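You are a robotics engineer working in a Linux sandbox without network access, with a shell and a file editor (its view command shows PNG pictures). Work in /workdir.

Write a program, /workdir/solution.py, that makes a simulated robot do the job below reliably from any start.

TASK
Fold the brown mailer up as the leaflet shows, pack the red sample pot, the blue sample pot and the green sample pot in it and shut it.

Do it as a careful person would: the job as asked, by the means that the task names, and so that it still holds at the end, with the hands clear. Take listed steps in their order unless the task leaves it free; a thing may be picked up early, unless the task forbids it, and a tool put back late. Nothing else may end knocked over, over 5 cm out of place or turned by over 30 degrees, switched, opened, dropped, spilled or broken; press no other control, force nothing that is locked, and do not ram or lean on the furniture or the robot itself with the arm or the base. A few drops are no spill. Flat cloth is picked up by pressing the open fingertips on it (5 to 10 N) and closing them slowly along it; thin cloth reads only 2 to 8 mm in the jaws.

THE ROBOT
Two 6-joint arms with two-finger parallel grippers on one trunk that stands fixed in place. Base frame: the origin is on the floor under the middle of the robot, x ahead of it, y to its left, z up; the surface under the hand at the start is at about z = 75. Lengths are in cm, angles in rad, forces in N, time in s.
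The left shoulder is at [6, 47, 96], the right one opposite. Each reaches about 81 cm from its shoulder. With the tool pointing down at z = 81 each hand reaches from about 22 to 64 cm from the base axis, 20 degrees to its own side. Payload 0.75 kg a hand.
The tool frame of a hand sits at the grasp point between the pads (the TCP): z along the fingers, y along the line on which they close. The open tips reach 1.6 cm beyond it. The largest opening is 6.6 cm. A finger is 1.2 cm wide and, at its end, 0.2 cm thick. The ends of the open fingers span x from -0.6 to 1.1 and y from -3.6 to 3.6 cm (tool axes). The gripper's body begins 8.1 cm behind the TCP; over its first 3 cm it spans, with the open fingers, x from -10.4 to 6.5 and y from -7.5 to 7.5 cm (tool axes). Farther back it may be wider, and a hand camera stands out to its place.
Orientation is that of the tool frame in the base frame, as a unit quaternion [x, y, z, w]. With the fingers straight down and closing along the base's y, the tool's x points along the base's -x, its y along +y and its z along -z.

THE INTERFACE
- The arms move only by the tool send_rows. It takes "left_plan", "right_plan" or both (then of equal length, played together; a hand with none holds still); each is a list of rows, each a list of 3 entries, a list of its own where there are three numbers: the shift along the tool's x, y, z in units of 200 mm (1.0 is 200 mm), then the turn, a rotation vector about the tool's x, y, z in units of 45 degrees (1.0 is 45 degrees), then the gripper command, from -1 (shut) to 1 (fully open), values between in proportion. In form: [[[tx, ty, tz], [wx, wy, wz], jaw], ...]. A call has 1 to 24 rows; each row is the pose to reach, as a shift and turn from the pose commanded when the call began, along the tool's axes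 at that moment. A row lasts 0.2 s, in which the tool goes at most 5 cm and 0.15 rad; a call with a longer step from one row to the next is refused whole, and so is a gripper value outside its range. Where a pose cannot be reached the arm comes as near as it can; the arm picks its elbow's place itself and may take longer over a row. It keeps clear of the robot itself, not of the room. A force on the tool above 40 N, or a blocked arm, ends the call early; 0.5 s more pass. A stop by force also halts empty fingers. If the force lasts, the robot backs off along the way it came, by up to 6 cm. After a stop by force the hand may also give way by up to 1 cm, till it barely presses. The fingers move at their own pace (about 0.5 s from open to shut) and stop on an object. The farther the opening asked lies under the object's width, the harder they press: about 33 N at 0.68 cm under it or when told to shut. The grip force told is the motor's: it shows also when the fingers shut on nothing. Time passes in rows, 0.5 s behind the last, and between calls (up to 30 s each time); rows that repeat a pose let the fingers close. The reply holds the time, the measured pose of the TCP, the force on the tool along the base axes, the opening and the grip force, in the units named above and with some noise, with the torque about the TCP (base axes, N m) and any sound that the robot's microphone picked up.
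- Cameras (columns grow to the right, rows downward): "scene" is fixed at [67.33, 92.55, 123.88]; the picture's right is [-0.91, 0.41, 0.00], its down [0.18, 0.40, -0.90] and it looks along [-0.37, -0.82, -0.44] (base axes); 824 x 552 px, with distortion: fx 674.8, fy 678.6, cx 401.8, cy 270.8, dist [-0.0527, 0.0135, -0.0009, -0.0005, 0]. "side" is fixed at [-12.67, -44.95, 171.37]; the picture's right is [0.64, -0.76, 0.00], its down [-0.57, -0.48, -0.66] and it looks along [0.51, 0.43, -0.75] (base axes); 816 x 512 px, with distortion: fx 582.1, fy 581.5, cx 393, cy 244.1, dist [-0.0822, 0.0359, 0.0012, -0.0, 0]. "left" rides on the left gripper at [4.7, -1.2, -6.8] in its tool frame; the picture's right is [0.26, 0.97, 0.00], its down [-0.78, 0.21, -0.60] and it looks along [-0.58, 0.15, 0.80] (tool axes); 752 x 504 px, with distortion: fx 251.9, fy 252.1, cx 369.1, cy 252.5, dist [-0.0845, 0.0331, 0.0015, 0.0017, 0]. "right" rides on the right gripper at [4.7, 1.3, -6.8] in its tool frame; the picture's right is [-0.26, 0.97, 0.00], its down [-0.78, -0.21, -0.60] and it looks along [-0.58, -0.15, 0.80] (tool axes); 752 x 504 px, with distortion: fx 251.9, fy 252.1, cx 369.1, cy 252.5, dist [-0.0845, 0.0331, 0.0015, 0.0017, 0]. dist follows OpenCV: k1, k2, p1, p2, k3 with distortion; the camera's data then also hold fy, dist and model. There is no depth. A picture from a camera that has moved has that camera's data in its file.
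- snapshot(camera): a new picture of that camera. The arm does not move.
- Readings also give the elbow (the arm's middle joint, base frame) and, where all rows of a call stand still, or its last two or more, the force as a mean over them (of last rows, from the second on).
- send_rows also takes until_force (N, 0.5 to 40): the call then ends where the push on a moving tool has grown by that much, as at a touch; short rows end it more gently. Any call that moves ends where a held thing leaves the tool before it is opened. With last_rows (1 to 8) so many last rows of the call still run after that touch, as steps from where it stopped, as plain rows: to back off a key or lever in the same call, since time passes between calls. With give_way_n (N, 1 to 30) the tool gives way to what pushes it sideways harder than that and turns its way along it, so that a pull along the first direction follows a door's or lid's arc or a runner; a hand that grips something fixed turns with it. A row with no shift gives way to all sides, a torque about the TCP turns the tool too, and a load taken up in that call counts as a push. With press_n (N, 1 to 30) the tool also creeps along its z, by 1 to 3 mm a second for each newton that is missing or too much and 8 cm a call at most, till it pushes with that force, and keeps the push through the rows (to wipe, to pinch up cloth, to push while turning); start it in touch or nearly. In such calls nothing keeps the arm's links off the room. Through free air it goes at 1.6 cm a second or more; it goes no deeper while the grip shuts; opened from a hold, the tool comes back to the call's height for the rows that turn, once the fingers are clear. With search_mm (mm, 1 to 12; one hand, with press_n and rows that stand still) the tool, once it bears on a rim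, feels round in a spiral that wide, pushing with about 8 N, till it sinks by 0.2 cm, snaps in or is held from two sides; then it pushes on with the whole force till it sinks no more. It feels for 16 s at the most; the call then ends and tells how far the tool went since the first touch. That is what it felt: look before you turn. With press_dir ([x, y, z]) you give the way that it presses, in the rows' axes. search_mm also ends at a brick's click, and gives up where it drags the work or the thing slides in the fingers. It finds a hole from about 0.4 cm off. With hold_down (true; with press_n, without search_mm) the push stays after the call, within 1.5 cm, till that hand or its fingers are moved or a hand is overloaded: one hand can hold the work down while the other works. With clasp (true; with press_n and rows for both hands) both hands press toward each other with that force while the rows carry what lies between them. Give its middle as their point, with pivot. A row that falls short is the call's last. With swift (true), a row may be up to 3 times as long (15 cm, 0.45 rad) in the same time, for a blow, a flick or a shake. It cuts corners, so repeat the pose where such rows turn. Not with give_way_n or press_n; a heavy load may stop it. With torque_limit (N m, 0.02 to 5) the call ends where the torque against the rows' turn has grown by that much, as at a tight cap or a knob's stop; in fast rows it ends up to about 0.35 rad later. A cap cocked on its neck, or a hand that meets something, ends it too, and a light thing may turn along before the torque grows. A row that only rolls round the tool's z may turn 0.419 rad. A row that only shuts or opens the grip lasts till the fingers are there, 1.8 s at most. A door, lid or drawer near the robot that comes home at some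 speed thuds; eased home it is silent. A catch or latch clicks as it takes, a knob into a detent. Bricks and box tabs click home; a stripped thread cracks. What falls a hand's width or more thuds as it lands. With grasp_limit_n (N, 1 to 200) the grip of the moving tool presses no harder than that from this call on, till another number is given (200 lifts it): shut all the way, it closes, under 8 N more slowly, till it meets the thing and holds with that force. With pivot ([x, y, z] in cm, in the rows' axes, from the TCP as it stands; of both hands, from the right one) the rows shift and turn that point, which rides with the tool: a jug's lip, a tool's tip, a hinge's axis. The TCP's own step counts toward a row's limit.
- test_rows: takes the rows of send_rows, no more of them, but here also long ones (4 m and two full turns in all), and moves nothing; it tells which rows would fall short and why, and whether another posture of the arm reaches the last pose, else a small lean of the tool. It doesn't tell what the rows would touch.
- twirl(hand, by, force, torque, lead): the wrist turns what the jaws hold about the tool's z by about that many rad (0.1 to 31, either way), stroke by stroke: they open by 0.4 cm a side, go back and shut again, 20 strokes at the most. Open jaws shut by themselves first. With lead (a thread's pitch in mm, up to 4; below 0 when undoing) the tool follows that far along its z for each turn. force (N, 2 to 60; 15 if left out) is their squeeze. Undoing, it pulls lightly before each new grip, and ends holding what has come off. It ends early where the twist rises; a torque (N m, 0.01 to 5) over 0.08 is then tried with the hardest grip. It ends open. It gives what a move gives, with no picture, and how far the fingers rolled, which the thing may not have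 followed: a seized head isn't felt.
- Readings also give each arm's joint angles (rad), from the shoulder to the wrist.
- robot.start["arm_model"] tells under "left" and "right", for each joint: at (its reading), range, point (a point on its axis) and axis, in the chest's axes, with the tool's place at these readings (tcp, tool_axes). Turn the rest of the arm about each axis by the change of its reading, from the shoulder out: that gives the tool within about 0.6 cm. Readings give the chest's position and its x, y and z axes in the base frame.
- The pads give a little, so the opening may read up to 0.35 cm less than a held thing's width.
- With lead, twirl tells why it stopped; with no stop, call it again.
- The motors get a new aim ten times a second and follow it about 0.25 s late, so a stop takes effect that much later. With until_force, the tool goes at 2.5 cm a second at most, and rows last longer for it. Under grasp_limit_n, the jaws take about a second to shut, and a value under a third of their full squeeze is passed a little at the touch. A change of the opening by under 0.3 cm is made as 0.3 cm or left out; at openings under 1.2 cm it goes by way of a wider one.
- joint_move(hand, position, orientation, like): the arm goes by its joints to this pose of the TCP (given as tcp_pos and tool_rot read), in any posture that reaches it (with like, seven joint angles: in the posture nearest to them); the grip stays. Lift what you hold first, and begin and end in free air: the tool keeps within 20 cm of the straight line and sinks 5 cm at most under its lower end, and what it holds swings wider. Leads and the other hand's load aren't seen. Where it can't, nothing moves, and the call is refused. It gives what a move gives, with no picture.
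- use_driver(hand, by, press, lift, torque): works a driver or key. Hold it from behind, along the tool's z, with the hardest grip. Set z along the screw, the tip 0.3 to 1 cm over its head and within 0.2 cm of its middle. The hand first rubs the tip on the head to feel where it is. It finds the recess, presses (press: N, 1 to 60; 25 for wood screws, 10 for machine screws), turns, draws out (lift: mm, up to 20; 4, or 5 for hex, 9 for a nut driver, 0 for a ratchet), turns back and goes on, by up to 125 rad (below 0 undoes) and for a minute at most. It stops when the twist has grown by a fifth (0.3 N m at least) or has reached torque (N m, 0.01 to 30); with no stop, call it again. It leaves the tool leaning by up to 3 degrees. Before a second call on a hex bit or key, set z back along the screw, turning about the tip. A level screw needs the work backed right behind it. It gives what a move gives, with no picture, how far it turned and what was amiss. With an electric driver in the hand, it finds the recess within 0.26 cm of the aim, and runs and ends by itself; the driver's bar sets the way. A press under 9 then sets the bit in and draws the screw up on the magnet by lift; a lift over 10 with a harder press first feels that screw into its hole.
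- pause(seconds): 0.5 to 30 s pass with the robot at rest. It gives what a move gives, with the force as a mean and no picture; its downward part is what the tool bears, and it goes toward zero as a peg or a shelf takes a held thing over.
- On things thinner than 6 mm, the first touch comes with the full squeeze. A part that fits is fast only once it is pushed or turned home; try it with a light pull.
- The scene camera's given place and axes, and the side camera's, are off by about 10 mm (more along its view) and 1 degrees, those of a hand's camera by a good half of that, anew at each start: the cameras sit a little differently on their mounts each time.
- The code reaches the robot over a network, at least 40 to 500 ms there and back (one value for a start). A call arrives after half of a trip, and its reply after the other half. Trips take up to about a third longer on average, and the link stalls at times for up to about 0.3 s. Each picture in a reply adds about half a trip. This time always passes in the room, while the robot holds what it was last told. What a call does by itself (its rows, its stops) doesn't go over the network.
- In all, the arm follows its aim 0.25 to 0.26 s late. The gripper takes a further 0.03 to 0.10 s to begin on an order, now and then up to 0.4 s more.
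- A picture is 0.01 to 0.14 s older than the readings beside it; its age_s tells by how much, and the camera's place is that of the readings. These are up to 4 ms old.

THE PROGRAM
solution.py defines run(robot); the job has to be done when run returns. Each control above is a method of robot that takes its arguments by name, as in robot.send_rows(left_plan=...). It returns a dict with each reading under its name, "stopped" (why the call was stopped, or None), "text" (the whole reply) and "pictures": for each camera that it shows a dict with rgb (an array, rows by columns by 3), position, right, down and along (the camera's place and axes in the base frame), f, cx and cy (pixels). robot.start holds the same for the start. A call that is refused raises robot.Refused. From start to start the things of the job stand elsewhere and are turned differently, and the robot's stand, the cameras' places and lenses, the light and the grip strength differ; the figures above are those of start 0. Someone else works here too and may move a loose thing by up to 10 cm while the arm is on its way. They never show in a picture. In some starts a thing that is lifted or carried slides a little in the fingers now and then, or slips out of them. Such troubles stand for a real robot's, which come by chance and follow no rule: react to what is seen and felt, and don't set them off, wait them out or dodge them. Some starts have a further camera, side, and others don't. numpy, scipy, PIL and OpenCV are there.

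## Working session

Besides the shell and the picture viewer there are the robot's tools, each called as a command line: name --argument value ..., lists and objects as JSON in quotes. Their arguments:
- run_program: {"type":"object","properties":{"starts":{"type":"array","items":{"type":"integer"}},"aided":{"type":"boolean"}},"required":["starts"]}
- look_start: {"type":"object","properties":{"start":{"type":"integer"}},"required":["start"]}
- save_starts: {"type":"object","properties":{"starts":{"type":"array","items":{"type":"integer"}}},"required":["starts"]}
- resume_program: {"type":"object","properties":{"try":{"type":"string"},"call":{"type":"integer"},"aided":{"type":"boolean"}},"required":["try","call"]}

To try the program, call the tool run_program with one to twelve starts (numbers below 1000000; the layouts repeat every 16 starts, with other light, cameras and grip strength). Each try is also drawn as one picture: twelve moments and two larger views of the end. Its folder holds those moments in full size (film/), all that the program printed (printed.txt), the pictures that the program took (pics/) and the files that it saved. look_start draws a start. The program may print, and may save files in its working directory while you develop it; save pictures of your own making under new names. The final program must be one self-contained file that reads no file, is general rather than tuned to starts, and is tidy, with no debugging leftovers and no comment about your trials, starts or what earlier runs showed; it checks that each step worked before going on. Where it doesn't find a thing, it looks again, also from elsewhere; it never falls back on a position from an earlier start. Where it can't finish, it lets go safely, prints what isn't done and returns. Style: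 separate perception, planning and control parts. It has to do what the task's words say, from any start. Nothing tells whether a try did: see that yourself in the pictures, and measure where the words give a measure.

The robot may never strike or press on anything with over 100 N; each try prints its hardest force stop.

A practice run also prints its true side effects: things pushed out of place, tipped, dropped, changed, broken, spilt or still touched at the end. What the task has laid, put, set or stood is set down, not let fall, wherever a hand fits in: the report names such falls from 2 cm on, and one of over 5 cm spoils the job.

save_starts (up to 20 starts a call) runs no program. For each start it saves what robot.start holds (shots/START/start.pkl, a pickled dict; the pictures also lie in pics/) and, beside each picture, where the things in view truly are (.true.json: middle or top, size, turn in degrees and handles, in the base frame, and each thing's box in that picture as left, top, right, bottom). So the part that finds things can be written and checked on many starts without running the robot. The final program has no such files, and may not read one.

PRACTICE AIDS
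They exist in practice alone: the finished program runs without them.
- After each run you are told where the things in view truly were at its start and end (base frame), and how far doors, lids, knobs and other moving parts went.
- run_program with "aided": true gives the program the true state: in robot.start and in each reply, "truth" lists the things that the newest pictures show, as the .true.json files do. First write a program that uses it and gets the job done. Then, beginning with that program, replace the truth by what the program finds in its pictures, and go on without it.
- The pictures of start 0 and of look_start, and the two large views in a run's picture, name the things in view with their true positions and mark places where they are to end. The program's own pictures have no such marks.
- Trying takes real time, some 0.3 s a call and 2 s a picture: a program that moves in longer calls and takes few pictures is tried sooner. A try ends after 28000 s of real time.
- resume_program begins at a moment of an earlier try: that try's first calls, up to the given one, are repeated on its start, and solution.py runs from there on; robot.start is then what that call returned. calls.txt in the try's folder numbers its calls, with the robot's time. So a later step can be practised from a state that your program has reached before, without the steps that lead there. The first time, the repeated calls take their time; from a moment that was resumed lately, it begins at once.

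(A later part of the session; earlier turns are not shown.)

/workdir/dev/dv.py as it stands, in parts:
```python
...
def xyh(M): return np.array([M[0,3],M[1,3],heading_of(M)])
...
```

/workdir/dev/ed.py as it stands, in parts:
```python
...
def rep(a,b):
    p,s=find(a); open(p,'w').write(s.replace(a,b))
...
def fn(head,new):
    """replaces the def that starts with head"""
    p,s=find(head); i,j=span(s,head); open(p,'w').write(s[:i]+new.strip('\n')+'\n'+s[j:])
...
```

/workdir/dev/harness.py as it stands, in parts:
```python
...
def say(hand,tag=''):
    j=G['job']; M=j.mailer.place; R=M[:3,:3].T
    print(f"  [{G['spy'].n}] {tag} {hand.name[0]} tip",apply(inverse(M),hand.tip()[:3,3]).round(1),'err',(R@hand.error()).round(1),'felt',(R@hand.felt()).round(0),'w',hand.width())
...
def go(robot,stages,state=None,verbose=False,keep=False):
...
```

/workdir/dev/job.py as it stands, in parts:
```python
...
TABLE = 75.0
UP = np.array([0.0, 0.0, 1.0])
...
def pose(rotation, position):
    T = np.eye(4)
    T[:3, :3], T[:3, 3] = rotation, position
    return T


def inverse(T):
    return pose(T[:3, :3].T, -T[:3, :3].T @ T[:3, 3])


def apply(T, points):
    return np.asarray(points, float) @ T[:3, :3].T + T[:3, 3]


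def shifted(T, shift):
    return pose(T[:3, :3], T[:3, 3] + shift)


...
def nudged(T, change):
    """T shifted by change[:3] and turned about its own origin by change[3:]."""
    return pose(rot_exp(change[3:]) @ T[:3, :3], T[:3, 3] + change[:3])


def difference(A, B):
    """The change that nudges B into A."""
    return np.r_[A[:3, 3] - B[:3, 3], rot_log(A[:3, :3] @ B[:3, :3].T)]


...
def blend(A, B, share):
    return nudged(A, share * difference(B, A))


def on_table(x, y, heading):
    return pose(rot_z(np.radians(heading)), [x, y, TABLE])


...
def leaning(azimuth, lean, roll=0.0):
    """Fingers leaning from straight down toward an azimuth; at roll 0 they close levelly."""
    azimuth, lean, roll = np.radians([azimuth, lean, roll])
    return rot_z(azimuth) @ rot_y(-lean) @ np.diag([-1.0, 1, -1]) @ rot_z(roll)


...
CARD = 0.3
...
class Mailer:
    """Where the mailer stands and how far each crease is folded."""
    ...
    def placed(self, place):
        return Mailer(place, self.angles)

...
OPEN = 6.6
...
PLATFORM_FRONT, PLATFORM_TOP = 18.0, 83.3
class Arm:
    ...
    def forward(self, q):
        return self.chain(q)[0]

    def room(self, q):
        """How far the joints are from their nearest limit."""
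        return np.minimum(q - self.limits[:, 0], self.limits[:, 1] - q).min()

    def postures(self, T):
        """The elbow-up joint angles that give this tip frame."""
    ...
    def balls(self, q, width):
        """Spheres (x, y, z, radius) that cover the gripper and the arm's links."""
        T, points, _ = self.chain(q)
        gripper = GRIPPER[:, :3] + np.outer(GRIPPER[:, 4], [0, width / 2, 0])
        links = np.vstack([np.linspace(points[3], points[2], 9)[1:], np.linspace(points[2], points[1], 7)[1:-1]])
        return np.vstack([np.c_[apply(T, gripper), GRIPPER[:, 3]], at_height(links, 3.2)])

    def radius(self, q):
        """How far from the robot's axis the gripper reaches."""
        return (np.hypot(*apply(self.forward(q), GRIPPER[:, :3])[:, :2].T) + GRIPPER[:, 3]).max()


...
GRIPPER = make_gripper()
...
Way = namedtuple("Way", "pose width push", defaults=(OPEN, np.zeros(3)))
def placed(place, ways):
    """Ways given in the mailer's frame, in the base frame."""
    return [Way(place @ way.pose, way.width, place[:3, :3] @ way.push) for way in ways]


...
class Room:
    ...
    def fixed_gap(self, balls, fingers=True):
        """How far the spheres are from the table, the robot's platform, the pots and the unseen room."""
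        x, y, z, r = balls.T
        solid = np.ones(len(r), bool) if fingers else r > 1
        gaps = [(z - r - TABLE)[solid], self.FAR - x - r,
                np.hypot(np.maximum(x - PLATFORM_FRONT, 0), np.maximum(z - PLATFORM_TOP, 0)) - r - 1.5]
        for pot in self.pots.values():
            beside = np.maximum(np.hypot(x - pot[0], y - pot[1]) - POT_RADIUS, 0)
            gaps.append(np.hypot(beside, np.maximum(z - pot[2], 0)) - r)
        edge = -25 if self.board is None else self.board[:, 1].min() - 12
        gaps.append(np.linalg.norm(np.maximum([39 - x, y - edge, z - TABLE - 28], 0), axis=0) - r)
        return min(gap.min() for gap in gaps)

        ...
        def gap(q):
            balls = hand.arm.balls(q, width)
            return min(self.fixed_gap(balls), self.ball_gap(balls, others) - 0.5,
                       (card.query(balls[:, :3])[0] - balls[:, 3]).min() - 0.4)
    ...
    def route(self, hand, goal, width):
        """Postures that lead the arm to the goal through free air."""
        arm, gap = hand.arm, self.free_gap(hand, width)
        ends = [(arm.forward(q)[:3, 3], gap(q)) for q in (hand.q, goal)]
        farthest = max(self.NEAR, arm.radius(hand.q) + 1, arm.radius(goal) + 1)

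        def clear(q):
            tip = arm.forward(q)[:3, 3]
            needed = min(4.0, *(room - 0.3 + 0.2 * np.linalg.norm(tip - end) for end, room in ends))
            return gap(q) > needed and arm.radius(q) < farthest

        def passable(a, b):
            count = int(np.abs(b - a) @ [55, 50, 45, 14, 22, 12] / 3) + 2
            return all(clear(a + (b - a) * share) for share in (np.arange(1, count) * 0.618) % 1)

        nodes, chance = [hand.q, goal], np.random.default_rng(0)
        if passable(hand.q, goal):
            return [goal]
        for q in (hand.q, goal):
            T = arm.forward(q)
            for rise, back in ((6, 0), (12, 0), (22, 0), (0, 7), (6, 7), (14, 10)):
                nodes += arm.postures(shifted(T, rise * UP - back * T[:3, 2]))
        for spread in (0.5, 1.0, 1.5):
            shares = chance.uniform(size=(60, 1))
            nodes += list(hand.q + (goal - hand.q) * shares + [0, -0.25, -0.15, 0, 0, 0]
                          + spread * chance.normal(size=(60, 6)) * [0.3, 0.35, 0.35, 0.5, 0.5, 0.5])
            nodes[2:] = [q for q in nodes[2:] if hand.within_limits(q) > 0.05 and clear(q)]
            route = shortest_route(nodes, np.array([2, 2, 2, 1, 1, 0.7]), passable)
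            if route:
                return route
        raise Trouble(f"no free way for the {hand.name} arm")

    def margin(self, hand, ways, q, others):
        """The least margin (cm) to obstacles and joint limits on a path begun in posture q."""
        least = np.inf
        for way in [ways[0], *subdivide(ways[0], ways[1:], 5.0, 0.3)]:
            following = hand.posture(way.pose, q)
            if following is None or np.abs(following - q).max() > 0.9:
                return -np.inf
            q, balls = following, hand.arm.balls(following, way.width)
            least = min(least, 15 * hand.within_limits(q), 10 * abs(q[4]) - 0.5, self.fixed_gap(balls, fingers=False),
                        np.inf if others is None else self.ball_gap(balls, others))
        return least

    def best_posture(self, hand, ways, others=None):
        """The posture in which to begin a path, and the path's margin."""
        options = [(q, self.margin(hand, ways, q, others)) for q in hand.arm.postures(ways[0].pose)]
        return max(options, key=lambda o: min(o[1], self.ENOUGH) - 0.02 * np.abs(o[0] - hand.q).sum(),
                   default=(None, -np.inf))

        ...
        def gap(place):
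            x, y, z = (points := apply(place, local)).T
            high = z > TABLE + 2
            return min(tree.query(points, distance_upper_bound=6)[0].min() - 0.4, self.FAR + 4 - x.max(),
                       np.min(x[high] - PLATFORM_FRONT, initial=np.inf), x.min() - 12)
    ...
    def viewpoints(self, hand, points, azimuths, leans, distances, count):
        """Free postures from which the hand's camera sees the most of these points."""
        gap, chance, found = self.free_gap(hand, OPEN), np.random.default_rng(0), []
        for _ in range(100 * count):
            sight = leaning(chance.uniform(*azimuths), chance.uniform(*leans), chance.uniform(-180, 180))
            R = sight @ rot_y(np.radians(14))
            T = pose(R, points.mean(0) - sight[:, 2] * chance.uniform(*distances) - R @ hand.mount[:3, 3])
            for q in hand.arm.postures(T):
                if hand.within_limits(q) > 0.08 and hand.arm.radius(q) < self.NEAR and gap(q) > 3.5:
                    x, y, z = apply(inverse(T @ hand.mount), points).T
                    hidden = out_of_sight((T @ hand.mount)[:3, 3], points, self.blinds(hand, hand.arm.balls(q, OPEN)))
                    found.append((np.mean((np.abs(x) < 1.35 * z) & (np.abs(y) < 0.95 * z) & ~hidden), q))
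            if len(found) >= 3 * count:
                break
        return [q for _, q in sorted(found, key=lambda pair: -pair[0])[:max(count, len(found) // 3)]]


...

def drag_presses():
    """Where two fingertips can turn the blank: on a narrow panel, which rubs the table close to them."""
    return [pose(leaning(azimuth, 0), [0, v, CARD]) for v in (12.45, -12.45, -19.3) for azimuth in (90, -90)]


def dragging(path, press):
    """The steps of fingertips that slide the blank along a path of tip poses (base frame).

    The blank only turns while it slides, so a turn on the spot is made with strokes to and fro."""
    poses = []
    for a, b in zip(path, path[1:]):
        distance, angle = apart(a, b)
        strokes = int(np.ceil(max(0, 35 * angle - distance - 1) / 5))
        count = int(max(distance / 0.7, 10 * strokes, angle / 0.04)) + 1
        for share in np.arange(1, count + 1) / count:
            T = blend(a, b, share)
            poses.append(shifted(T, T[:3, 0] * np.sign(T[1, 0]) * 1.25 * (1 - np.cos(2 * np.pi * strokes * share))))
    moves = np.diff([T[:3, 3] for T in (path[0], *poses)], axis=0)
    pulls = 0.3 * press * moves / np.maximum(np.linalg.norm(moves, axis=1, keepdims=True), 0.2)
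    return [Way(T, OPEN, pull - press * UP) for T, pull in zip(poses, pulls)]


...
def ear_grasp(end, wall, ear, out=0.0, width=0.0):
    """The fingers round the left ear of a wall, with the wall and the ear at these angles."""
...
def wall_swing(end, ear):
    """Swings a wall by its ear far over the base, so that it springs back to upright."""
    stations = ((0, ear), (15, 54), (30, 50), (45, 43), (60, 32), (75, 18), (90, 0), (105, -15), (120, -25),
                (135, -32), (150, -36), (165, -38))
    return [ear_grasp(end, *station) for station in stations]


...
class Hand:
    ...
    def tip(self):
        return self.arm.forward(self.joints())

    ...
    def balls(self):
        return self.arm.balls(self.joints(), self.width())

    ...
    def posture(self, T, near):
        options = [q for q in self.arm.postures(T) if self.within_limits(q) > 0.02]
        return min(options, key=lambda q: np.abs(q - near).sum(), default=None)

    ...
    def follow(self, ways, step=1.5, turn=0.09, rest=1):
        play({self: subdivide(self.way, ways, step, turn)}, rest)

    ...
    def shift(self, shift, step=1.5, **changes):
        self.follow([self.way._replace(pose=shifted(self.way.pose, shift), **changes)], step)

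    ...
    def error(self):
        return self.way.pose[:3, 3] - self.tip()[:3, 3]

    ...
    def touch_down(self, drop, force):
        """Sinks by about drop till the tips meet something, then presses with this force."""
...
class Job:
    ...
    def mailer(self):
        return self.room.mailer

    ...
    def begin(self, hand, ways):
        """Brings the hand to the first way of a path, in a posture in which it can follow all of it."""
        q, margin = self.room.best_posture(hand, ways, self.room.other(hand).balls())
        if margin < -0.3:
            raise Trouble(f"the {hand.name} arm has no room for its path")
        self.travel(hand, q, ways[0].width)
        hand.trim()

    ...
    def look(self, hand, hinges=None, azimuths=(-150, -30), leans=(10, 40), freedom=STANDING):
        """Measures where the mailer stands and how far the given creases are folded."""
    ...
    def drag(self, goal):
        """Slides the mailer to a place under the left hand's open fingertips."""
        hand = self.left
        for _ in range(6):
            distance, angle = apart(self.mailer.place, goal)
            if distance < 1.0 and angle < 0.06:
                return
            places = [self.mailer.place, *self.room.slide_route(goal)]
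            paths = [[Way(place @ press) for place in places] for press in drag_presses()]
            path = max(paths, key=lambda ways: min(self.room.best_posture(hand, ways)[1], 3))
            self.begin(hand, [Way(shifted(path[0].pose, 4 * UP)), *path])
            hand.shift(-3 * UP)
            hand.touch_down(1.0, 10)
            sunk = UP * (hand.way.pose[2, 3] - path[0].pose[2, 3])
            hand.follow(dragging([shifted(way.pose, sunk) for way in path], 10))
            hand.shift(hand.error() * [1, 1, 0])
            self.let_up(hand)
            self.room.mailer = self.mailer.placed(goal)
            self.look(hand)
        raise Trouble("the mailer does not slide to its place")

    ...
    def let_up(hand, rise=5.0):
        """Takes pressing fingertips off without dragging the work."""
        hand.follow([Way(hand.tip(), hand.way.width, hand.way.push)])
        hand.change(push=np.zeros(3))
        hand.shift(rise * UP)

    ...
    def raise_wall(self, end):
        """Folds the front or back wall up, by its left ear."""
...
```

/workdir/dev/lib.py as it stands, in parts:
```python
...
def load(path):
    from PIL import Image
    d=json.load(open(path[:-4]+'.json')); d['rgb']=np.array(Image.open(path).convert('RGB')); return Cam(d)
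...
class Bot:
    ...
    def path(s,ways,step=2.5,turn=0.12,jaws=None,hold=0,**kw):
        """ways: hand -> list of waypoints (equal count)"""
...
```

```bash
cd /workdir; cat dev/harness.py dev/ed.py dev/dv.py dev/build.py dev/show.sh dev/pics.sh; cat tmp/p1.py tmp/p3.py; cat solution.py; cat dev/box.py
```

```text
"""runs stages of the job with logging; saves a state after each for resuming"""
import sys,traceback
sys.path.insert(0,'/workdir/dev')
from dv import *
import job
TRUE={'front':'front wall','back':'back wall','lid':'lid','tuck':'tuck flap'}
for w in HANDS: TRUE.update({w+' back ear':w+' back ear',w+' front ear':w+' front ear',w+' wing':w+' lid wing',w+' outer':w+' outer wall',w+' top':w+' wall top',w+' inner':w+' inner wall'})
def short(k): return ''.join(x[0] for x in k.split()) if ' ' in k else k
def angs(A): return ' '.join(f'{short(k)}={v:.0f}' for k,v in A.items() if abs(v)>1.4)
class Spy:
    def __init__(s,robot): s.r=robot; s.start=robot.start; s.Refused=robot.Refused; s.n=0; s.truth={}; s.t=0
    def __getattr__(s,name):
        def f(**kw):
            r=getattr(s.r,name)(**kw); s.n+=1; s.t=r.get('time_s',s.t)
            for t in r.get('truth') or []: s.truth[t['name'].replace('brown mailer ','')]=t
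            if name!='snapshot':
                extra=[l for l in r['text'].split('\n') if l and not l.startswith(('left_','right_','chest','time_s','left joints','right joints','stopped','stops so far'))]
                if extra or r['stopped']: print(f'  [{s.n}] {name}',r['stopped'],[e[:150] for e in extra])
            return r
        return f
G=dict(pic=0,verbose=False)
def tru():
    s=G['spy']; t=s.truth.get('brown mailer')
    if not t: return ''
    return f"TRUE {t['centre'][:2]} {t['yaw']+90} tilt{t['tilt']} "+angs({k:s.truth[v]['now'] for k,v in TRUE.items() if v in s.truth and 'now' in s.truth[v]})
def save(v,m,cam=None,tag=''):
    G['pic']+=1; cv2.imwrite(f"o{G['pic']:03d}.jpg",cv2.putText(draw(v,m,cam),f"{G['pic']} {tag}",(5,20),0,0.7,(255,255,0),2)[...,::-1])
def say(hand,tag=''):
    j=G['job']; M=j.mailer.place; R=M[:3,:3].T
    print(f"  [{G['spy'].n}] {tag} {hand.name[0]} tip",apply(inverse(M),hand.tip()[:3,3]).round(1),'err',(R@hand.error()).round(1),'felt',(R@hand.felt()).round(0),'w',hand.width())
def snap(*cams):
    j=G['job']
    for c in cams:
        v=j.view(j.hands[c]) if c in HANDS else j.link.view(c); save(v,j.mailer,tag=c)
    print('  ',tru())
def wrap(owner,name,after):
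    f=getattr(owner,name)
    def g(*a,**k):
        r=f(*a,**k); after(r,*a,**k); return r
    setattr(owner,name,g)
def after_fit(f,views,guess,*a,**k):
    if k.get('camera_slack') is LOOSE_CAMERA:
        if f.match<=0.96 or f.edges<=110: print(f'  poor shot {f.match:.2f} {f.edges}'); save(views[0],f.mailer,f.cameras[0],'shot')
        return
    for v,c in zip(views,f.cameras): save(v,f.mailer,c)
    pickle.dump((views,guess,a,k),open(f"fit{G['pic']:03d}.pkl",'wb')) if G.get('keep') else None
    print(f"  [{G['spy'].n}] fit#{G['pic']} m={f.match:.2f} e={f.edges}",xyh(f.mailer.place).round(1),angs(f.mailer.angles),'|',tru())
def instrument():
    wrap(job,'fit_mailer',after_fit)
    wrap(job,'fit_offsets',lambda r,*a: print('  offsets',*[np.degrees(o).round(1) for o in r[0].values()],xyh(r[1]),'misfit %.1f'%r[2].max(),'|',tru()))
    wrap(job.Room,'choose_place',lambda r,*a: print('  place',xyh(r[0])))
    wrap(job.Hand,'follow',lambda r,h,*a,**k: say(h,sys._getframe(2).f_code.co_name[:9]) if G['verbose'] else None)
    wrap(job.Hand,'grip',lambda r,h: say(h,'grip'))
def go(robot,stages,state=None,verbose=False,keep=False):
    sys.stdout=open('log.txt','w',buffering=1); spy=G['spy']=Spy(robot); G['verbose']=verbose; G['keep']=keep; instrument()
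    if state:
        j,spy.n,spy.truth=pickle.load(open(state,'rb')); j.link.robot=spy; j.link.reply=robot.start
    else: j=Job(spy)
    G['job']=j
    for i,st in enumerate(stages):
        t0=time.process_time()
        try: exec(st,dict(globals(),j=j,L=j.left,R=j.right)) if isinstance(st,str) else st(j)
        except Exception as e:
            tb=traceback.extract_tb(e.__traceback__); print('FAILED',st,repr(e),[f'{t.name}:{t.lineno}' for t in tb[2:]])
            j.link.robot=None; pickle.dump((j,spy.n,spy.truth),open('fail.pkl','wb')); j.link.robot=spy
            try: snap('scene')
            except Exception: pass
            return
        j.link.wait(0.5); j.link.robot=None; rep=j.link.reply; pickle.dump((j,spy.n,spy.truth),open(f's{spy.n}.pkl','wb')); j.link.robot=spy
        print(f'== {st if isinstance(st,str) else st.__name__} done: call {spy.n} t={spy.t:.0f} cpu={time.process_time()-t0:.0f}')
"""tiny edit helpers for the src files"""
import glob
def find(t):
    c=[(p,open(p).read()) for p in sorted(glob.glob('/workdir/src/*.py'))]; c=[(p,s) for p,s in c if t in s]
    assert len(c)==1 and c[0][1].count(t)==1,(t,[(p,s.count(t)) for p,s in c]); return c[0]
def rep(a,b):
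    p,s=find(a); open(p,'w').write(s.replace(a,b))
def span(s,head):
    i=s.index(head); i=s.rfind('\n',0,i)+1; ind=len(s[i:])-len(s[i:].lstrip(' ')); j=s.index('\n',i)+1; end=j
    while j<len(s):
        k=s.find('\n',j); k=len(s) if k<0 else k+1; l=s[j:k]
        if l.strip():
            if len(l)-len(l.lstrip(' '))<=ind: break
            end=k
        j=k
    return i,end
def fn(head,new):
    """replaces the def that starts with head"""
    p,s=find(head); i,j=span(s,head); open(p,'w').write(s[:i]+new.strip('\n')+'\n'+s[j:])
def drop(head):
    p,s=find(head); i,j=span(s,head); open(p,'w').write(s[:i]+s[j:].lstrip('\n'))
def after(head,new):
    p,s=find(head); i,j=span(s,head); gap='\n' if new.strip('\n').startswith(' ') else '\n\n'; open(p,'w').write(s[:j]+gap+new.strip('\n')+'\n'+s[j:])
def show(*heads):
    for head in heads: p,s=find(head); i,j=span(s,head); print(s[i:j])
"""development helpers"""
import sys,pickle,json,glob,time,os
sys.path.insert(0,'/workdir/dev')
from job import *
np.set_printoptions(precision=2,suppress=True,linewidth=170)
def start(i): return pickle.load(open(f'/workdir/shots/{i}/start.pkl','rb'))
def truth(i):
    T={}
    for f in glob.glob(f'/workdir/shots/{i}/pics/*.true.json'):
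        for t in json.load(open(f))['things']: T[t['name']]=t
    return T
def true_place(t): return on_table(*t['centre'][:2],t['yaw']+90)
def xyh(M): return np.array([M[0,3],M[1,3],heading_of(M)])
def montage(ims,cols,width,path='/workdir/tmp/m.png'):
    ims=[cv2.resize(np.clip(i,0,255).astype(np.uint8),(width,int(width*ims[0].shape[0]/ims[0].shape[1])),interpolation=cv2.INTER_AREA) for i in ims]
    while len(ims)%cols: ims.append(ims[0]*0)
    cv2.imwrite(path,np.vstack([np.hstack(ims[i:i+cols]) for i in range(0,len(ims),cols)])[...,::-1])
def draw(v,m,cam=None,wire=True):
    cam=v.camera if cam is None else cam
    im=np.ascontiguousarray(np.clip(v.rgb*min(2.5,150/v.white),0,255).astype(np.uint8))
    if wire:
        for n,p in PANELS.items():
            c=in_front(apply(inverse(cam)@m.frames[n],at_height(p.corners,0)))
            if len(c)>2: cv2.polylines(im,[np.round(v.project(c,np.eye(4))*8).astype(np.int32)],True,(0,200,255),1,cv2.LINE_AA,3)
    _,W,p,n=outline(v,m,cam); e,ok=card_edges(v,p,n,3)
    for q,o in zip(p,ok): cv2.circle(im,tuple((q*8).astype(int)),9,(0,255,0) if o else (255,0,0),-1,cv2.LINE_AA,3)
    return im
import glob,sys
s='\n\n'.join(open(f).read() for f in sorted(glob.glob('/workdir/src/*.py')))
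open('/workdir/dev/job.py','w').write(s)
if len(sys.argv)>1: open('/workdir/solution.py','w').write(s)
#!/bin/bash
# show.sh: logs of the newest run; pictures: pics.sh
cd /workdir; N=$(ls runs | sort | tail -1 | cut -d_ -f1); for R in runs/${N}_*; do echo "#### $R"; if [ -n "$1" ]; then grep -E "$1" $R/log.txt; else cat $R/log.txt; fi | tail -${2:-200} | cut -c1-260; grep -A12 Traceback $R/printed.txt; done
#!/bin/bash
# pics.sh n cols width [start]: last n overlays of each start of the newest run
cd /workdir; N=$(ls runs | sort | tail -1 | cut -d_ -f1); python3 dev/mont.py tmp/m.png ${2:-3} ${3:-520} $(for R in runs/${N}_start${4:-*}; do ls $R/o*.jpg | tail -${1:-3}; done)
import sys; sys.path.insert(0,'/workdir/dev')
from dv import *
class Fake:
    def __init__(s,i): s.start=start(i)
def mk(i):
    j=Job(Fake(i)); T=truth(i); j.room.mailer=Mailer(true_place(T['brown mailer']))
    P=[np.array([*T[c+' sample pot']['centre'][:2],78.9]) for c in COLOURS]; j.room.pots=dict(zip(COLOURS,P)); d=unit(P[2]-P[0])[:2]; n=d[::-1]*[1,-1]
    j.room.board=np.array([P[1][:2]+a*12.5*d+b*5*n for a,b in((1,1),(1,-1),(-1,-1),(-1,1))]); return j
if __name__=='__main__':
  for i in (0,1,2,4,6,8,10):
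    j=mk(i); s=f'{i}'
    for end in (1,-1):
        t0=time.time()
        paths = [[ear_grasp(end, 0, 50, out=4.5, width=3), *wall_swing(end, 50)], [ear_lift(end, a) for a in (0, 45, 95)]]
        try:
            goal,hold=j.room.choose_place((39, 19, 0) if end > 0 else (43, 19, -10), [j.mailer],j.right, strip_holds(), j.left, paths)
            s+=f' {xyh(goal)} v{hold[0].pose[1,3]} {j.room.work_margin(goal,j.right,hold,j.left,paths,0):.1f} {time.time()-t0:.0f}s'; s+=f' n{len(j.room.slide_route(goal))}'
            j.room.mailer=Mailer(goal,{'back':88})
        except Trouble as e: s+=f' {e} {time.time()-t0:.0f}s'
    print(s)
from p1 import *
j=pickle.load(open('/workdir/runs/030_start0/s57.pkl','rb'))[0]; L=j.left; j.room.mailer=Mailer(on_table(38.8,26.2,-2.3),{'left back ear':58})
ways=placed(j.mailer.place,[ear_grasp(1,0,58,out=5,width=3),*wall_swing(1,58)])
q,m=j.room.best_posture(L,ways); print(q,m,L.arm.radius(q)); b=L.arm.balls(q,3); print(j.room.free_gap(L,3)(q),j.room.fixed_gap(b),(b[:,0]+b[:,3]).max(),(b[:,2]-b[:,3]).min(),L.arm.limits.ravel())
import sys; sys.path.insert(0,'/workdir/dev')
from harness import *
def run(robot):
    go(robot,['G["verbose"]=True; j.raise_wall(1)','j.raise_wall(-1)'],state='/workdir/runs/030_start0/s57.pkl',keep=True)
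from ctl import *
def mirror(P): return [(u,-v) for u,v in P][::-1]
def rect(u0,u1,v0,v1): return [(u0,v0),(u1,v0),(u1,v1),(u0,v1)]
EAR=[(6.3,9.0),(11.9,9.0),(11.9,11.5),(10.3,14.3),(6.3,14.3)]
WING=[(12.6,8.25),(22.9,8.25),(21.2,13.5),(17.6,13.55),(16.0,12.65),(14.6,11.6),(13.4,10.1)]
# name: parent, hinge point, outward direction, outline
PAN={'base':(None,(0,0),(1,0),rect(-5.9,5.9,-9.3,9.3)),
 'front':('base',(-5.9,0),(-1,0),rect(-12.2,-5.9,-9,9)),
 'back':('base',(5.9,0),(1,0),rect(5.9,12.2,-9,9)),
 'lid':('back',(12.2,0),(1,0),rect(12.2,23.65,-8.25,8.25)),
 'tuck':('lid',(23.65,0),(1,0),[(23.65,-7.7),(27.6,-7.7),(28.7,-7.2),(29.2,-6.2),(29.2,6.2),(28.7,7.2),(27.6,7.7),(23.65,7.7)])}
for s,n in((1,'L'),(-1,'R')):
    f=(lambda P:P) if s>0 else mirror
    PAN[n+'bear']=('back',(0,9*s),(0,s),f(EAR)); PAN[n+'fear']=('front',(0,9*s),(0,s),f([(-u,v) for u,v in EAR][::-1]))
    PAN[n+'wing']=('lid',(0,8.25*s),(0,s),f(WING))
    PAN[n+'out']=('base',(0,9.3*s),(0,s),f(rect(-6.05,6.05,9.3,15.6))); PAN[n+'top']=(n+'out',(0,15.6*s),(0,s),f(rect(-5.45,5.45,15.6,16.3)))
    PAN[n+'in']=(n+'top',(0,16.3*s),(0,s),f(rect(-5.45,5.45,16.3,22.4)))
TRUE={'front':'front wall','back':'back wall','lid':'lid','tuck':'tuck flap'}
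for n,w in(('L','left'),('R','right')):
    TRUE.update({n+'bear':w+' back ear',n+'fear':w+' front ear',n+'wing':w+' lid wing',n+'out':w+' outer wall',n+'top':w+' wall top',n+'in':w+' inner wall'})
def frames(A,M=np.eye(4)):
    """pose of each panel: flat (u,v,w) -> world; w=0 is the card's middle"""
    F={'base':M@pose(np.eye(3),[0,0,0.15])}
    for k,(p,h,d,_) in PAN.items():
        if p is None: continue
        R=rotv(np.radians(A.get(k,0))*np.array([d[1],-d[0],0.])); c=np.array([*h,0.]); F[k]=F[p]@pose(R,c-R@c)
    return F
def pdist(poly,Q):
    P=np.array(poly,float); E=np.roll(P,-1,0)-P; D=Q[:,None,:2]-P[None]
    t=np.clip((D*E).sum(2)/(E*E).sum(1),0,1); d=np.linalg.norm(D-t[...,None]*E,axis=2).min(1)
    cr=E[None,:,0]*D[...,1]-E[None,:,1]*D[...,0]; d[(cr>=0).all(1)|(cr<=0).all(1)]=0
    return np.hypot(d,Q[:,2])
def gaps(F,S,skip=()):
    return {k:(pdist(PAN[k][3],app(inv(F[k]),S[:,:3]))-S[:,3]-0.15).min() for k in F if k not in skip}
def truth_angles(b): return {k:b.truth[v]['now'] for k,v in TRUE.items() if v in b.truth}
def ear_pose(M,end,side,th,e,gam,a=2.5,d0=1.5,cam=-1):
    th,e,gam=np.radians([th,e,gam]); r=np.array([end*np.cos(th),0,np.sin(th)]); n=np.array([-end*np.sin(th),0,np.cos(th)]); v=np.array([0,side,0.])
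    d=np.cos(e)*v+np.sin(e)*n; z=-(np.cos(gam)*d+np.sin(gam)*r); x=cam*(np.cos(gam)*r-np.sin(gam)*d)
    return M@tip_pose(np.c_[x,np.cross(z,x),z],np.array([5.9*end,9*side,0.15])+a*r+d0*d)
ST=_ST=pickle.load(open('/workdir/shots/0/start.pkl','rb'))
def check(h,M,items,q=None,skip=(),show=True):
    """items: (tag, pose, width, angles)"""
    H=Hand(_ST,h); H.q=H.q if q is None else q; worst=99
    for tag,T,w,A in items:
        try: q1=H.arm.ik(T,H.q)[0]
        except Unreachable: print(tag,'unreachable'); continue
        dq=np.abs(q1-H.q).max(); H.q=q1; S=spheres(H,T,w); big=S[S[:,3]>1]
        g=gaps(frames(A,M),S,skip); near={k:round(v,1) for k,v in g.items() if v<1.0}
        print(tag,'q',q1,'dq %.2f'%dq,'table %.1f plat %.1f'%((big[:,2]-big[:,3]-75).min(),(np.hypot(np.maximum(S[:,0]-18,0),np.maximum(S[:,2]-83.3,0))-S[:,3]).min()),{k:float(v) for k,v in near.items()})
def flip(q): return np.array([q[0],q[1],q[2],q[3]-np.pi*np.sign(q[3]),-q[4],q[5]-np.pi*np.sign(q[5])])
def jump(b,h,T,q):
    H=b.H[h]; q=H.arm.ik(T,q)[0]
    r=b.robot.joint_move(hand=h,position=T[:3,3].tolist(),orientation=Rot.from_matrix(T[:3,:3]).as_quat().tolist(),like=[float(x) for x in np.insert(q,2,0)])
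    b.last=r; b.n+=1; b.cmd[h]=T; H.aim=T; H.dir=np.sign(q-H.q); H.q=H.u=q; H.push=np.zeros(3)
    print('  jump',q,np.array(r[h+'_joint angles'])[Arm.J],r['stopped'],r['time_s'])
def J(w): return w/3.3-1
def sh(T,d): return pose(T[:3,:3],T[:3,3]+d)
def rep(b,tag,*cams,keep=False):
    for c in cams or ['scene']: b.snap(c)
    t=b.truth['brown mailer']; a={k:v for k,v in truth_angles(b).items() if abs(v)>1.4}
    print(f'[{b.n}] {tag}: mailer',t['centre'],t['yaw']+90,t['tilt'],' '.join(f'{k}={v:.0f}' for k,v in a.items()))
    if not keep: b.M=mframe(b)
def cs(a): return np.cos(np.radians(a)),np.sin(np.radians(a))
def flift(b,h,uv,az,L,amax,t=10,t1=None,far=True,like=None,look=(),inn=2.0,radial=1.0):
    """friction-lift the edge at uv (mailer frame) pushing toward azimuth az; L: distance to the hinge"""
    R=ori(b,az,t,-90); low_finger(b,h,R); V=-b.M[:3,:3]@np.array([*cs(az),0]); p=P(b,*uv,0)+V*0.8
    if far: b.travel(h,b.at(h,R,p+Z*4),jaw=1,like=like)
    b.to(h,b.at(h,R,p+Z*1.0),jaw=1); b.touch(h,75,0.5); b.say('touch',h)
    b.by(h,-V*inn,step=0.2); b.say('in',h); C=b.apt(h)-V*L; e0=b.apt(h)-b.pt(h)
    C0=b.pt(h)-V*L
    def T(a):
        c,s=cs(a); k=np.clip((a-30)/30,0,1); tt=t if t1 is None else t+(t1-t)*np.clip((a-60)/(amax-60),0,1)
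        return b.at(h,ori(b,az,tt,-90),C*(1-k)+C0*k+(V*c+Z*s)*(L-0.5*np.clip((a-60)/30,0,1)))
    for a0 in range(0,amax,35):
        a1=min(a0+35,amax); c,s=cs(a1)
        b.to(h,[T(a) for a in np.linspace(a0,a1,8)[1:]],step=0.4,push=-(V*c+Z*s)*radial+(Z*c-V*s)*1.5); b.say(f'lift {a1}',h)
        if look: rep(b,'lift',*look,keep=True)
    return T
def follow(b,h,items,hold=1,**kw):
    """items: (pose,width,push) one per row"""
    H=b.H[h]; L=[H.step(T,np.asarray(f,float)) for T,w,f in items]; W=[J(w) for T,w,f in items]; L+=[L[-1]]*hold; W+=[W[-1]]*hold
    for i in range(0,len(L),24):
        r=b.rows({h:L[i:i+24]},{h:W[i:i+24]},**kw)
        if r['stopped'] or 'out of reach' in r['text']: b.resync(h); break
def press(b,h,N):
    for i in range(3):
        H=b.H[h]; f=b.felt(h); print('  press',h,'felt',f,'read',b.force(h),'pt',b.pt(h),'push',H.push)
        if abs(f[2]+N)<2.5: break
        m=b.meas(h); T=b.at(h,b.aim(h)[:3,:3],b.pt(h)); b.to(h,T,push=[0,0,-N],hold=2)
def at(R,point,p): return pose(R,np.asarray(p,float)-R@np.asarray(point,float))
def crease(a,L): return 0.022*L*np.radians(min(a,0.4*a+7.2))
def Mp(x,y,h): return pose(rz(h),[x,y,75.])
def pinch_item(M,H,a,n,R,e,r,Lc,g=None):
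    """hinge point H, flat direction a, fold side n (mailer frame); R tool orientation (mailer frame) with y along +-n"""
    c,s=cs(e); g=np.interp(e,[100,120],[1.0,0.3]) if g is None else g
    off=r*s+np.interp(e,[70,110],[-0.35,0.2]); w=max(1.4,off+g); f=crease(max(e,0),Lc)/r*100
    p=H+a*r*c+n*(off-w/2)
    return M@tip_pose(R,p),w,M[:3,:3]@(-a*f*s+n*f*max(c,0))
def ear_item(M,end,side,e,t=60,z=2.6,yaw=0):
    return pinch_item(M,np.array([5.9*end,9*side,z]),np.array([0,side,0.]),np.array([-end,0,0.]),tilt(-90*side+yaw,t),e,4.0,6)
def wall_grip(M,side,v=3.5,t=25,z=2.8,roll=180):
    return M@tip_pose(tilt(-90*side,t,roll),[-5.9,v*side,z])
def strip_pt(side,a1,ph,r,u=0.):
    d=lambda a: np.array([0,side*cs(a)[0],cs(a)[1]]); n=lambda a: d(a+90)
    return np.array([u,9.3*side,0.15])+6.3*d(a1)+0.7*d((a1+ph)/2)+r*d(ph)-0.15*n(ph),n(ph)
def raise_item(M,side,a1,ph,u=-2.5,t=56):
    p,n=strip_pt(side,a1,ph,4.6,u); p=p-n*np.interp(ph,[0,60],[1.8,0.3]); p[2]=max(p[2],0.9)
    return M@tip_pose(tilt(-90*side,t),p),0.0,M[:3,:3]@n*crease(a1,12)/0.105
def roll_item(M,side,a1,ph,r=4.0,lean=30,u=0.3,down=0):
    p,n=strip_pt(side,a1,ph,r,u); p=p-n*np.interp(ph,[80,120,180],[0.8,0.2,0]); s=9.3-p[1]*side
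    w=max(1.4 if ph<200 else 0,s+np.interp(ph,[180,215],[0.9,0.25])); p[1]+=side*w/2
    f=n*np.interp(ph,[80,130,180,200],[0,1.8,3,3.5]) if ph<=200 else -Z*3.5
    return M@tip_pose(tilt(0,lean),p),w,M[:3,:3]@f-Z*down
def sang(n,a1,ph): return {n+'out':a1,n+'top':(ph-a1)/2,n+'in':(ph-a1)/2}
def pair(h,T,w,h2,T2,w2):
    A=spheres(Hand(_ST,h),T,w); B=spheres(Hand(_ST,h2),T2,w2)
    return (np.linalg.norm(A[:,None,:3]-B[None,:,:3],axis=2)-A[:,None,3]-B[None,:,3]).min()
def hook_item(M,side,e,e1=60,gam=45,w=5.0,z=1.8):
    """outer pad behind the back ear's tip; tool lies in the plane that the ear has at e1"""
    T=ear_pose(M,1,side,90,e1,gam,a=z,d0=0); R=T[:3,:3]
    d=lambda e: M[:3,:3]@np.array([-cs(e)[1],side*cs(e)[0],0]); n=d(e1+90)
    tip=app(M,[5.9,9*side,z])+d(e)*5.3-d(e1)*np.interp(e,[0,e1],[1.5,2.5])-n*0.15
    return tip_pose(R,tip+n*w/2),w
def check2(h,M,items,other,q=None,skip=()):
    check(h,M,items,q,skip); print('  other',[round(float(pair(h,T,w,*other)),1) for _,T,w,_ in items])
def hook_item(M,side,e,z=2.0,roll=0,az0=35):
    """closed fingers round the back ear's tip, pushing it in"""
    az=-side*np.interp(e,[0,60,140],[az0,az0,5]); t=np.interp(e,[0,60,100],[42,35,25])
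    d=lambda e: np.array([-cs(e)[1],side*cs(e)[0],0]); r=np.interp(e,[0,60],[4.5,4.0]); off=np.interp(e,[0,50,90,140],[1.5,0.9,0.7,0.9])
    p=np.array([5.9,9*side,z])+d(e)*r-d(e+90)*off
    return M@tip_pose(tilt(az,t,roll),p),0.0,M[:3,:3]@d(e+90)*crease(max(e,0),6)/0.045
def rolled(M,a):
    """box tipped about its left edge, right side up"""
    R=rx(-a); c=np.array([0,9.3,0.]); return M@pose(R,c-R@c)
```

View /workdir/start0/pics/000_scene.png

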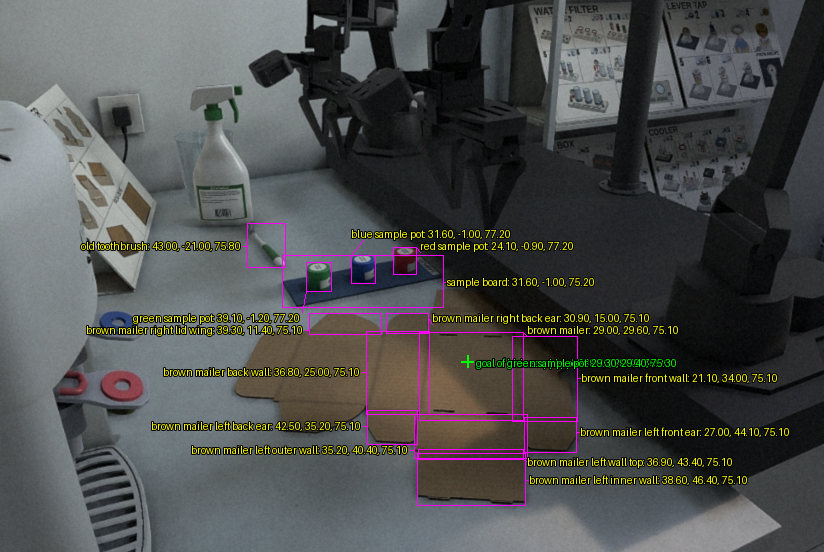

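```bash
cd /workdir; cat > tmp/e1.py <<'EOF'
import sys; sys.path.insert(0,'/workdir/dev')
from ed import *
rep('''        gaps = [(z - r - TABLE)[solid], self.FAR - x - r,
                np.hypot(np.maximum(x - PLATFORM_FRONT, 0), np.maximum(z - PLATFORM_TOP, 0)) - r - 1.5]''',
'''        gaps = [(z - r - TABLE)[solid],
                np.hypot(np.maximum(x - PLATFORM_FRONT, 0), np.maximum(z - PLATFORM_TOP, 0)) - r - 1.5]''')
rep('''"""How far the spheres are from the table, the robot's platform, the pots and the unseen room."""''','''"""How far the spheres are from the table, the robot's platform, the pots and the things beyond them."""''')
fn('    def radius(self, q):','''
    def extent(self, q):
        """How far ahead, and how far from the robot's axis, the gripper reaches."""
        x, y, _ = apply(self.forward(q), GRIPPER[:, :3]).T
        return np.array([(x + GRIPPER[:, 3]).max(), (np.hypot(x, y) + GRIPPER[:, 3]).max()])
''')
rep('''        farthest = max(self.NEAR, arm.radius(hand.q) + 1, arm.radius(goal) + 1)
''','''        farthest = np.max([(self.FAR, self.NEAR), arm.extent(hand.q) + 1, arm.extent(goal) + 1], 0)
''')
rep("gap(q) > needed and arm.radius(q) < farthest","gap(q) > needed and np.all(arm.extent(q) < farthest)")
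rep('''                nodes += arm.postures(shifted(T, rise * UP - back * T[:3, 2]))
''','''                nodes += arm.postures(shifted(T, rise * UP - back * T[:3, 2]))
            for lift, bend in ((0.2, 0.1), (0.5, 0.45), (0.8, 0.7), (1.1, 0.9), (0.8, 0.3), (1.3, 0.7)):
                nodes += [np.r_[q[:3] + [0, -lift, bend], wrist[3:]] for wrist in (hand.q, goal)]
''')
rep("hand.arm.radius(q) < self.NEAR and","hand.arm.extent(q)[1] < self.NEAR and")
rep('''self.fixed_gap(balls, fingers=False),
                        np.inf if others''','''self.fixed_gap(balls, fingers=False),
                        self.FAR - np.max(balls[:, 0] + balls[:, 3]),
                        np.inf if others''')
EOF
python3 tmp/e1.py && python3 dev/build.py && cat > tmp/p3.py <<'EOF'
from p1 import *
j=pickle.load(open('/workdir/runs/033_start0/fail.pkl','rb'))[0]; L=j.left
ways=placed(j.mailer.place,[ear_grasp(1,0,58,out=5,width=3),*wall_swing(1,58)])
q,m=j.room.best_posture(L,ways); print(L.q,q,m,L.arm.extent(q)); t0=time.time()
for p in j.room.route(L,q,3): print(p,L.arm.forward(p)[:3,3],L.arm.extent(p))
print(time.time()-t0)
EOF
cd tmp; python3 p3.py
```

```text
Traceback (most recent call last):
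  File "/workdir/tmp/p3.py", line 2, in <module>
    j=pickle.load(open('/workdir/runs/033_start0/fail.pkl','rb'))[0]; L=j.left
                  ~~~~^^^^^^^^^^^^^^^^^^^^^^^^^^^^^^^^^^^^^^^^^^
FileNotFoundError: [Errno 2] No such file or directory: '/workdir/runs/033_start0/fail.pkl'
```

```bash
cd /workdir; cat > tmp/p3.py <<'EOF'
from p1 import *
j=pickle.load(open('/workdir/runs/030_start0/s57.pkl','rb'))[0]; L=j.left; j.room.mailer=Mailer(on_table(38.8,26.2,-2.3),{'left back ear':58})
L.q=L.posture(pose(leaning(0,10),[42,44,90]),np.array([0,0,2,0,1,0]))
ways=placed(j.mailer.place,[ear_grasp(1,0,58,out=5,width=3),*wall_swing(1,58)])
q,m=j.room.best_posture(L,ways); print(L.q,q,m,L.arm.extent(q)); t0=time.time()
for p in j.room.route(L,q,3): print(p,L.arm.forward(p)[:3,3],L.arm.extent(p))
print(time.time()-t0)
EOF
cd tmp; python3 p3.py; cd ..; cat > tmp/e1.py <<'EOF'
import sys; sys.path.insert(0,'/workdir/dev')
from ed import *
fn('def drag_presses():','''
def drag_presses(arm, place):
    """Where two fingertips can turn the blank: on a side strip, whose narrow panels rub the table close to them.

    They stand across the arm, so that its softest joint lets both bear alike."""
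    spots = [np.array([0, v, CARD]) for v in (-15.9, 15.9)]
    rays = [apply(inverse(place), arm.shoulder) - spot for spot in spots]
    return [pose(leaning(np.degrees(np.arctan2(-ray[1], -ray[0])), 0), spot) for spot, ray in zip(spots, rays)]
''')
rep("shifted(T, T[:3, 0] * np.sign(T[1, 0]) * 1.25 * (1 - np.cos(2 * np.pi * strokes * share)))","shifted(T, T[:3, 0] * 1.25 * (1 - np.cos(2 * np.pi * strokes * share)))")
rep("for press in drag_presses()]","for press in drag_presses(hand.arm, blend(places[0], goal, 0.5))]")
EOF
python3 tmp/e1.py && python3 dev/build.py; cat > solution.py <<'EOF'
import sys; sys.path.insert(0,'/workdir/dev')
from harness import *
def test(j,k,turn,shift,N,strokes):
    hand=j.left; a=j.mailer.place; goal=nudged(a,np.r_[shift,0,0,0,np.radians(turn)])
    press=drag_presses(hand.arm,blend(a,goal,0.5))[k]
    path=[Way(p@press) for p in (a,blend(a,goal,0.5),goal)]
    j.begin(hand, [Way(shifted(path[0].pose, 4 * UP)), *path]); hand.shift(-3 * UP); hand.touch_down(1.0, N); say(hand,'down')
    sunk = UP * (hand.way.pose[2, 3] - path[0].pose[2, 3])
    if strokes: hand.follow(dragging([shifted(way.pose, sunk) for way in path], N))
    else: hand.follow([Way(shifted(w.pose,sunk),OPEN,-N*UP) for w in path],step=0.7,turn=0.04)
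    say(hand,'end'); print('  roll err',np.degrees(difference(hand.way.pose,hand.tip())[3:]).round(1))
    hand.shift(hand.error() * [1, 1, 0]); j.let_up(hand); j.room.mailer=j.mailer.placed(goal); print('GOAL',k,turn,N,strokes,xyh(goal)); j.look(hand)
def run(robot):
    go(robot,[lambda j: test(j,0,-20,[0,3],20,0),lambda j: test(j,0,20,[0,0],20,1),lambda j: test(j,1,-20,[0,0],20,0),lambda j: test(j,1,20,[0,0],20,1),lambda j: test(j,0,-20,[0,0],10,0)],state='/workdir/runs/030_start4/s53.pkl')
EOF
```

```text
[ 0.09  0.02  2.06 -0.02  0.89  0.1 ] [-0.02  0.86  1.2  -2.69 -1.68  2.84] 1.4451779474741357 [65.55 79.62]
[-0.02  0.66  1.3  -2.69 -1.68  2.84] [46.92 38.51 87.62] [64.12 78.15]
[-0.02  0.86  1.2  -2.69 -1.68  2.84] [47.5  38.52 81.  ] [65.55 79.62]
0.18928217887878418
```

resume_program --try "030_start4" --call 53 --aided true

```text
start 4: the program ran to its end; ended at 132 s after 29 calls; force stops 0; side effects: none; picture: runs/034_start4/film.png
truly, at the start (base frame, cm): brown mailer middle [30.0, 18.4, 75.1], turned -25.0 degrees; red sample pot middle [44.7, -11.2, 77.2], turned -45.0 degrees; brown mailer inside top [30.1, 18.7, 75.3], turned -25.0 degrees; blue sample pot middle [50.0, -5.8, 77.2], turned -45.0 degrees; green sample pot middle [55.2, -0.5, 77.2], turned -45.0 degrees; brown mailer right front ear middle [36.7, 5.3, 75.1], turned to -0.0 degrees (shut 90.0, open 0.0); sample board middle [50.0, -5.8, 75.2], turned -45.0 degrees; brown mailer back wall middle [33.8, 26.6, 75.1], turned to -0.0 degrees (shut 90.0, open 0.0); blue cold water paddle middle [49.6, 49.3, 95.0], turned to -0.0 degrees (shut 0.0, open 20.0); brown mailer front wall middle [26.1, 10.2, 75.1], turned to 0.0 degrees (shut 90.0, open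 0.0); brown mailer right back ear middle [44.3, 21.5, 75.1], turned to 0.0 degrees (shut 90.0, open 0.0); brown mailer right outer wall middle [41.3, 13.0, 75.1], turned to -0.0 degrees (shut 90.0, open 0.0); brown mailer lid middle [37.6, 34.6, 75.1], turned to -0.0 degrees (shut 90.0, open 0.0); brown mailer right wall top middle [44.4, 11.5, 75.1], turned to 0.0 degrees (shut 90.0, open 0.0); brown mailer right inner wall middle [47.5, 10.1, 75.1], turned to 0.0 degrees (shut 90.0, open 0.0); brown mailer right lid wing middle [47.2, 30.2, 75.1], turned to 0.0 degrees (shut 90.0, open 0.0)
truly, at the end (base frame, cm): brown mailer middle [33.1, 24.0, 75.2], turned -16.0 degrees; red sample pot middle [44.7, -11.2, 77.2], turned -45.0 degrees; brown mailer inside top [33.2, 24.3, 75.3], turned -16.0 degrees; blue sample pot middle [50.0, -5.8, 77.2], turned -45.0 degrees; green sample pot middle [55.2, -0.5, 77.2], turned -45.0 degrees; brown mailer front wall middle [30.6, 15.3, 75.2], turned to 0.1 degrees (shut 90.0, open 0.0); brown mailer left outer wall middle [21.1, 27.4, 75.2], turned to -0.0 degrees (shut 90.0, open 0.0); brown mailer left front ear middle [19.5, 18.6, 75.2], turned to 0.1 degrees (shut 90.0, open 0.0); brown mailer back wall middle [35.6, 32.7, 75.2], turned to -0.0 degrees (shut 90.0, open 0.0); brown mailer left wall top middle [17.8, 28.4, 75.2], turned to 0.0 degrees (shut 90.0, open 0.0); brown mailer left back ear middle [24.4, 35.7, 75.2], turned to 0.0 degrees (shut 90.0, open 0.0); brown mailer right outer wall middle [45.1, 20.5, 75.2], turned to -0.0 degrees (shut 90.0, open 0.0); brown mailer right front ear middle [41.8, 12.2, 75.2], turned to 0.2 degrees (shut 90.0, open 0.0); brown mailer right back ear middle [46.8, 29.3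, 75.2], turned to 0.2 degrees (shut 90.0, open 0.0); brown mailer right wall top middle [48.5, 19.5, 75.2], turned to 0.8 degrees (shut 90.0, open 0.0); brown mailer lid middle [38.1, 41.2, 75.2], turned to 0.0 degrees (shut 90.0, open 0.0)
truly, parts that move: brown mailer right front ear turns from 90 (shut) to 0 (open) degrees: -0 at the start, -0 to 0.2 on the way, 0.2 at the end; brown mailer back wall turns from 90 (shut) to 0 (open) degrees: -0 at the start, -0.1 to -0 on the way, -0 at the end; blue cold water paddle turns from 0 (shut) to 20 (open) degrees: -0 at the start, -0 to -0 on the way, -0 at the end; brown mailer front wall turns from 90 (shut) to 0 (open) degrees: 0 at the start, 0 to 0.1 on the way, 0.1 at the end; brown mailer right back ear turns from 90 (shut) to 0 (open) degrees: 0 at the start, 0 to 0.2 on the way, 0.2 at the end; brown mailer right outer wall turns from 90 (shut) to 0 (open) degrees: -0 at the start, -0.1 to -0 on the way, -0 at the end; brown mailer lid turns from 90 (shut) to 0 (open) degrees: -0 at the start, -0 to -0 on the way, 0 at the end; brown mailer right wall top turns from 90 (shut) to 0 (open) degrees: 0 at the start, -0.2 to 1 on the way, 0.8 at the end
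```

```bash
cd /workdir; dev/show.sh
```

```text
#### runs/034_start4
  [58] down l tip [  0.  -15.9   0.1] err [-0. -0. -0.] felt [  0.   1. -17.] w 6.58
  [59] end l tip [ -1.9 -14.    0. ] err [-0.9  0.3  0.1] felt [ -1.   1. -16.] w 6.58
  roll err [-0.3  0.5 -0.9]
GOAL 0 -20 20 0 [30.22 21.18 44.92]
  [66] fit#1 m=1.00 e=179 [29.2 20.1 50.7]  | TRUE [29.3, 20.4] 51.0 tilt0 
== <lambda> done: call 67 t=106 cpu=0
  [72] down l tip [ -0.  -15.8   0.1] err [ 0.  -0.1 -0. ] felt [ -0.  -1. -22.] w 6.61
  [73] end l tip [  8.8 -15.2   0.2] err [-3.4  0.3 -0.2] felt [  2.  -1. -17.] w 6.61
  roll err [-2.1  2.7  0.2]
GOAL 0 20 20 1 [29.23 20.13 70.67]
  [80] fit#2 m=0.91 e=18 [32.1 19.6 71.7]  | TRUE [33.1, 24.0] 74.0 tilt0 
  [80] fit#3 m=1.00 e=153 [33.3 23.7 74.2]  | TRUE [33.1, 24.0] 74.0 tilt0 
== <lambda> done: call 81 t=132 cpu=1
FAILED <function run.<locals>.<lambda> at 0x7f80ae26b380> Trouble('the left arm has no room for its path') ['test:7', 'begin:1214']
   TRUE [33.1, 24.0] 74.0 tilt0 
```

```bash
cd /workdir; cat > tmp/e1.py <<'EOF'
import sys; sys.path.insert(0,'/workdir/dev')
from ed import *
rep('''    moves = np.diff([T[:3, 3] for T in (path[0], *poses)], axis=0)
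    pulls = 0.3 * press * moves / np.maximum(np.linalg.norm(moves, axis=1, keepdims=True), 0.2)
    return [Way(T, OPEN, pull - press * UP) for T, pull in zip(poses, pulls)]
''','''    return [Way(T, OPEN, -press * UP) for T in poses]
''')
rep("hand.touch_down(1.0, 10)","hand.touch_down(1.0, 18)")
rep("for way in path], 10))","for way in path], 18))")
EOF
python3 tmp/e1.py && python3 dev/build.py; cat > solution.py <<'EOF'
import sys; sys.path.insert(0,'/workdir/dev')
from harness import *
def run(robot):
    go(robot,['G["verbose"]=True; j.raise_wall(1)','j.raise_wall(-1)'],state='/workdir/runs/030_start0/s57.pkl',keep=True)
EOF
```

```text
(no output)
```

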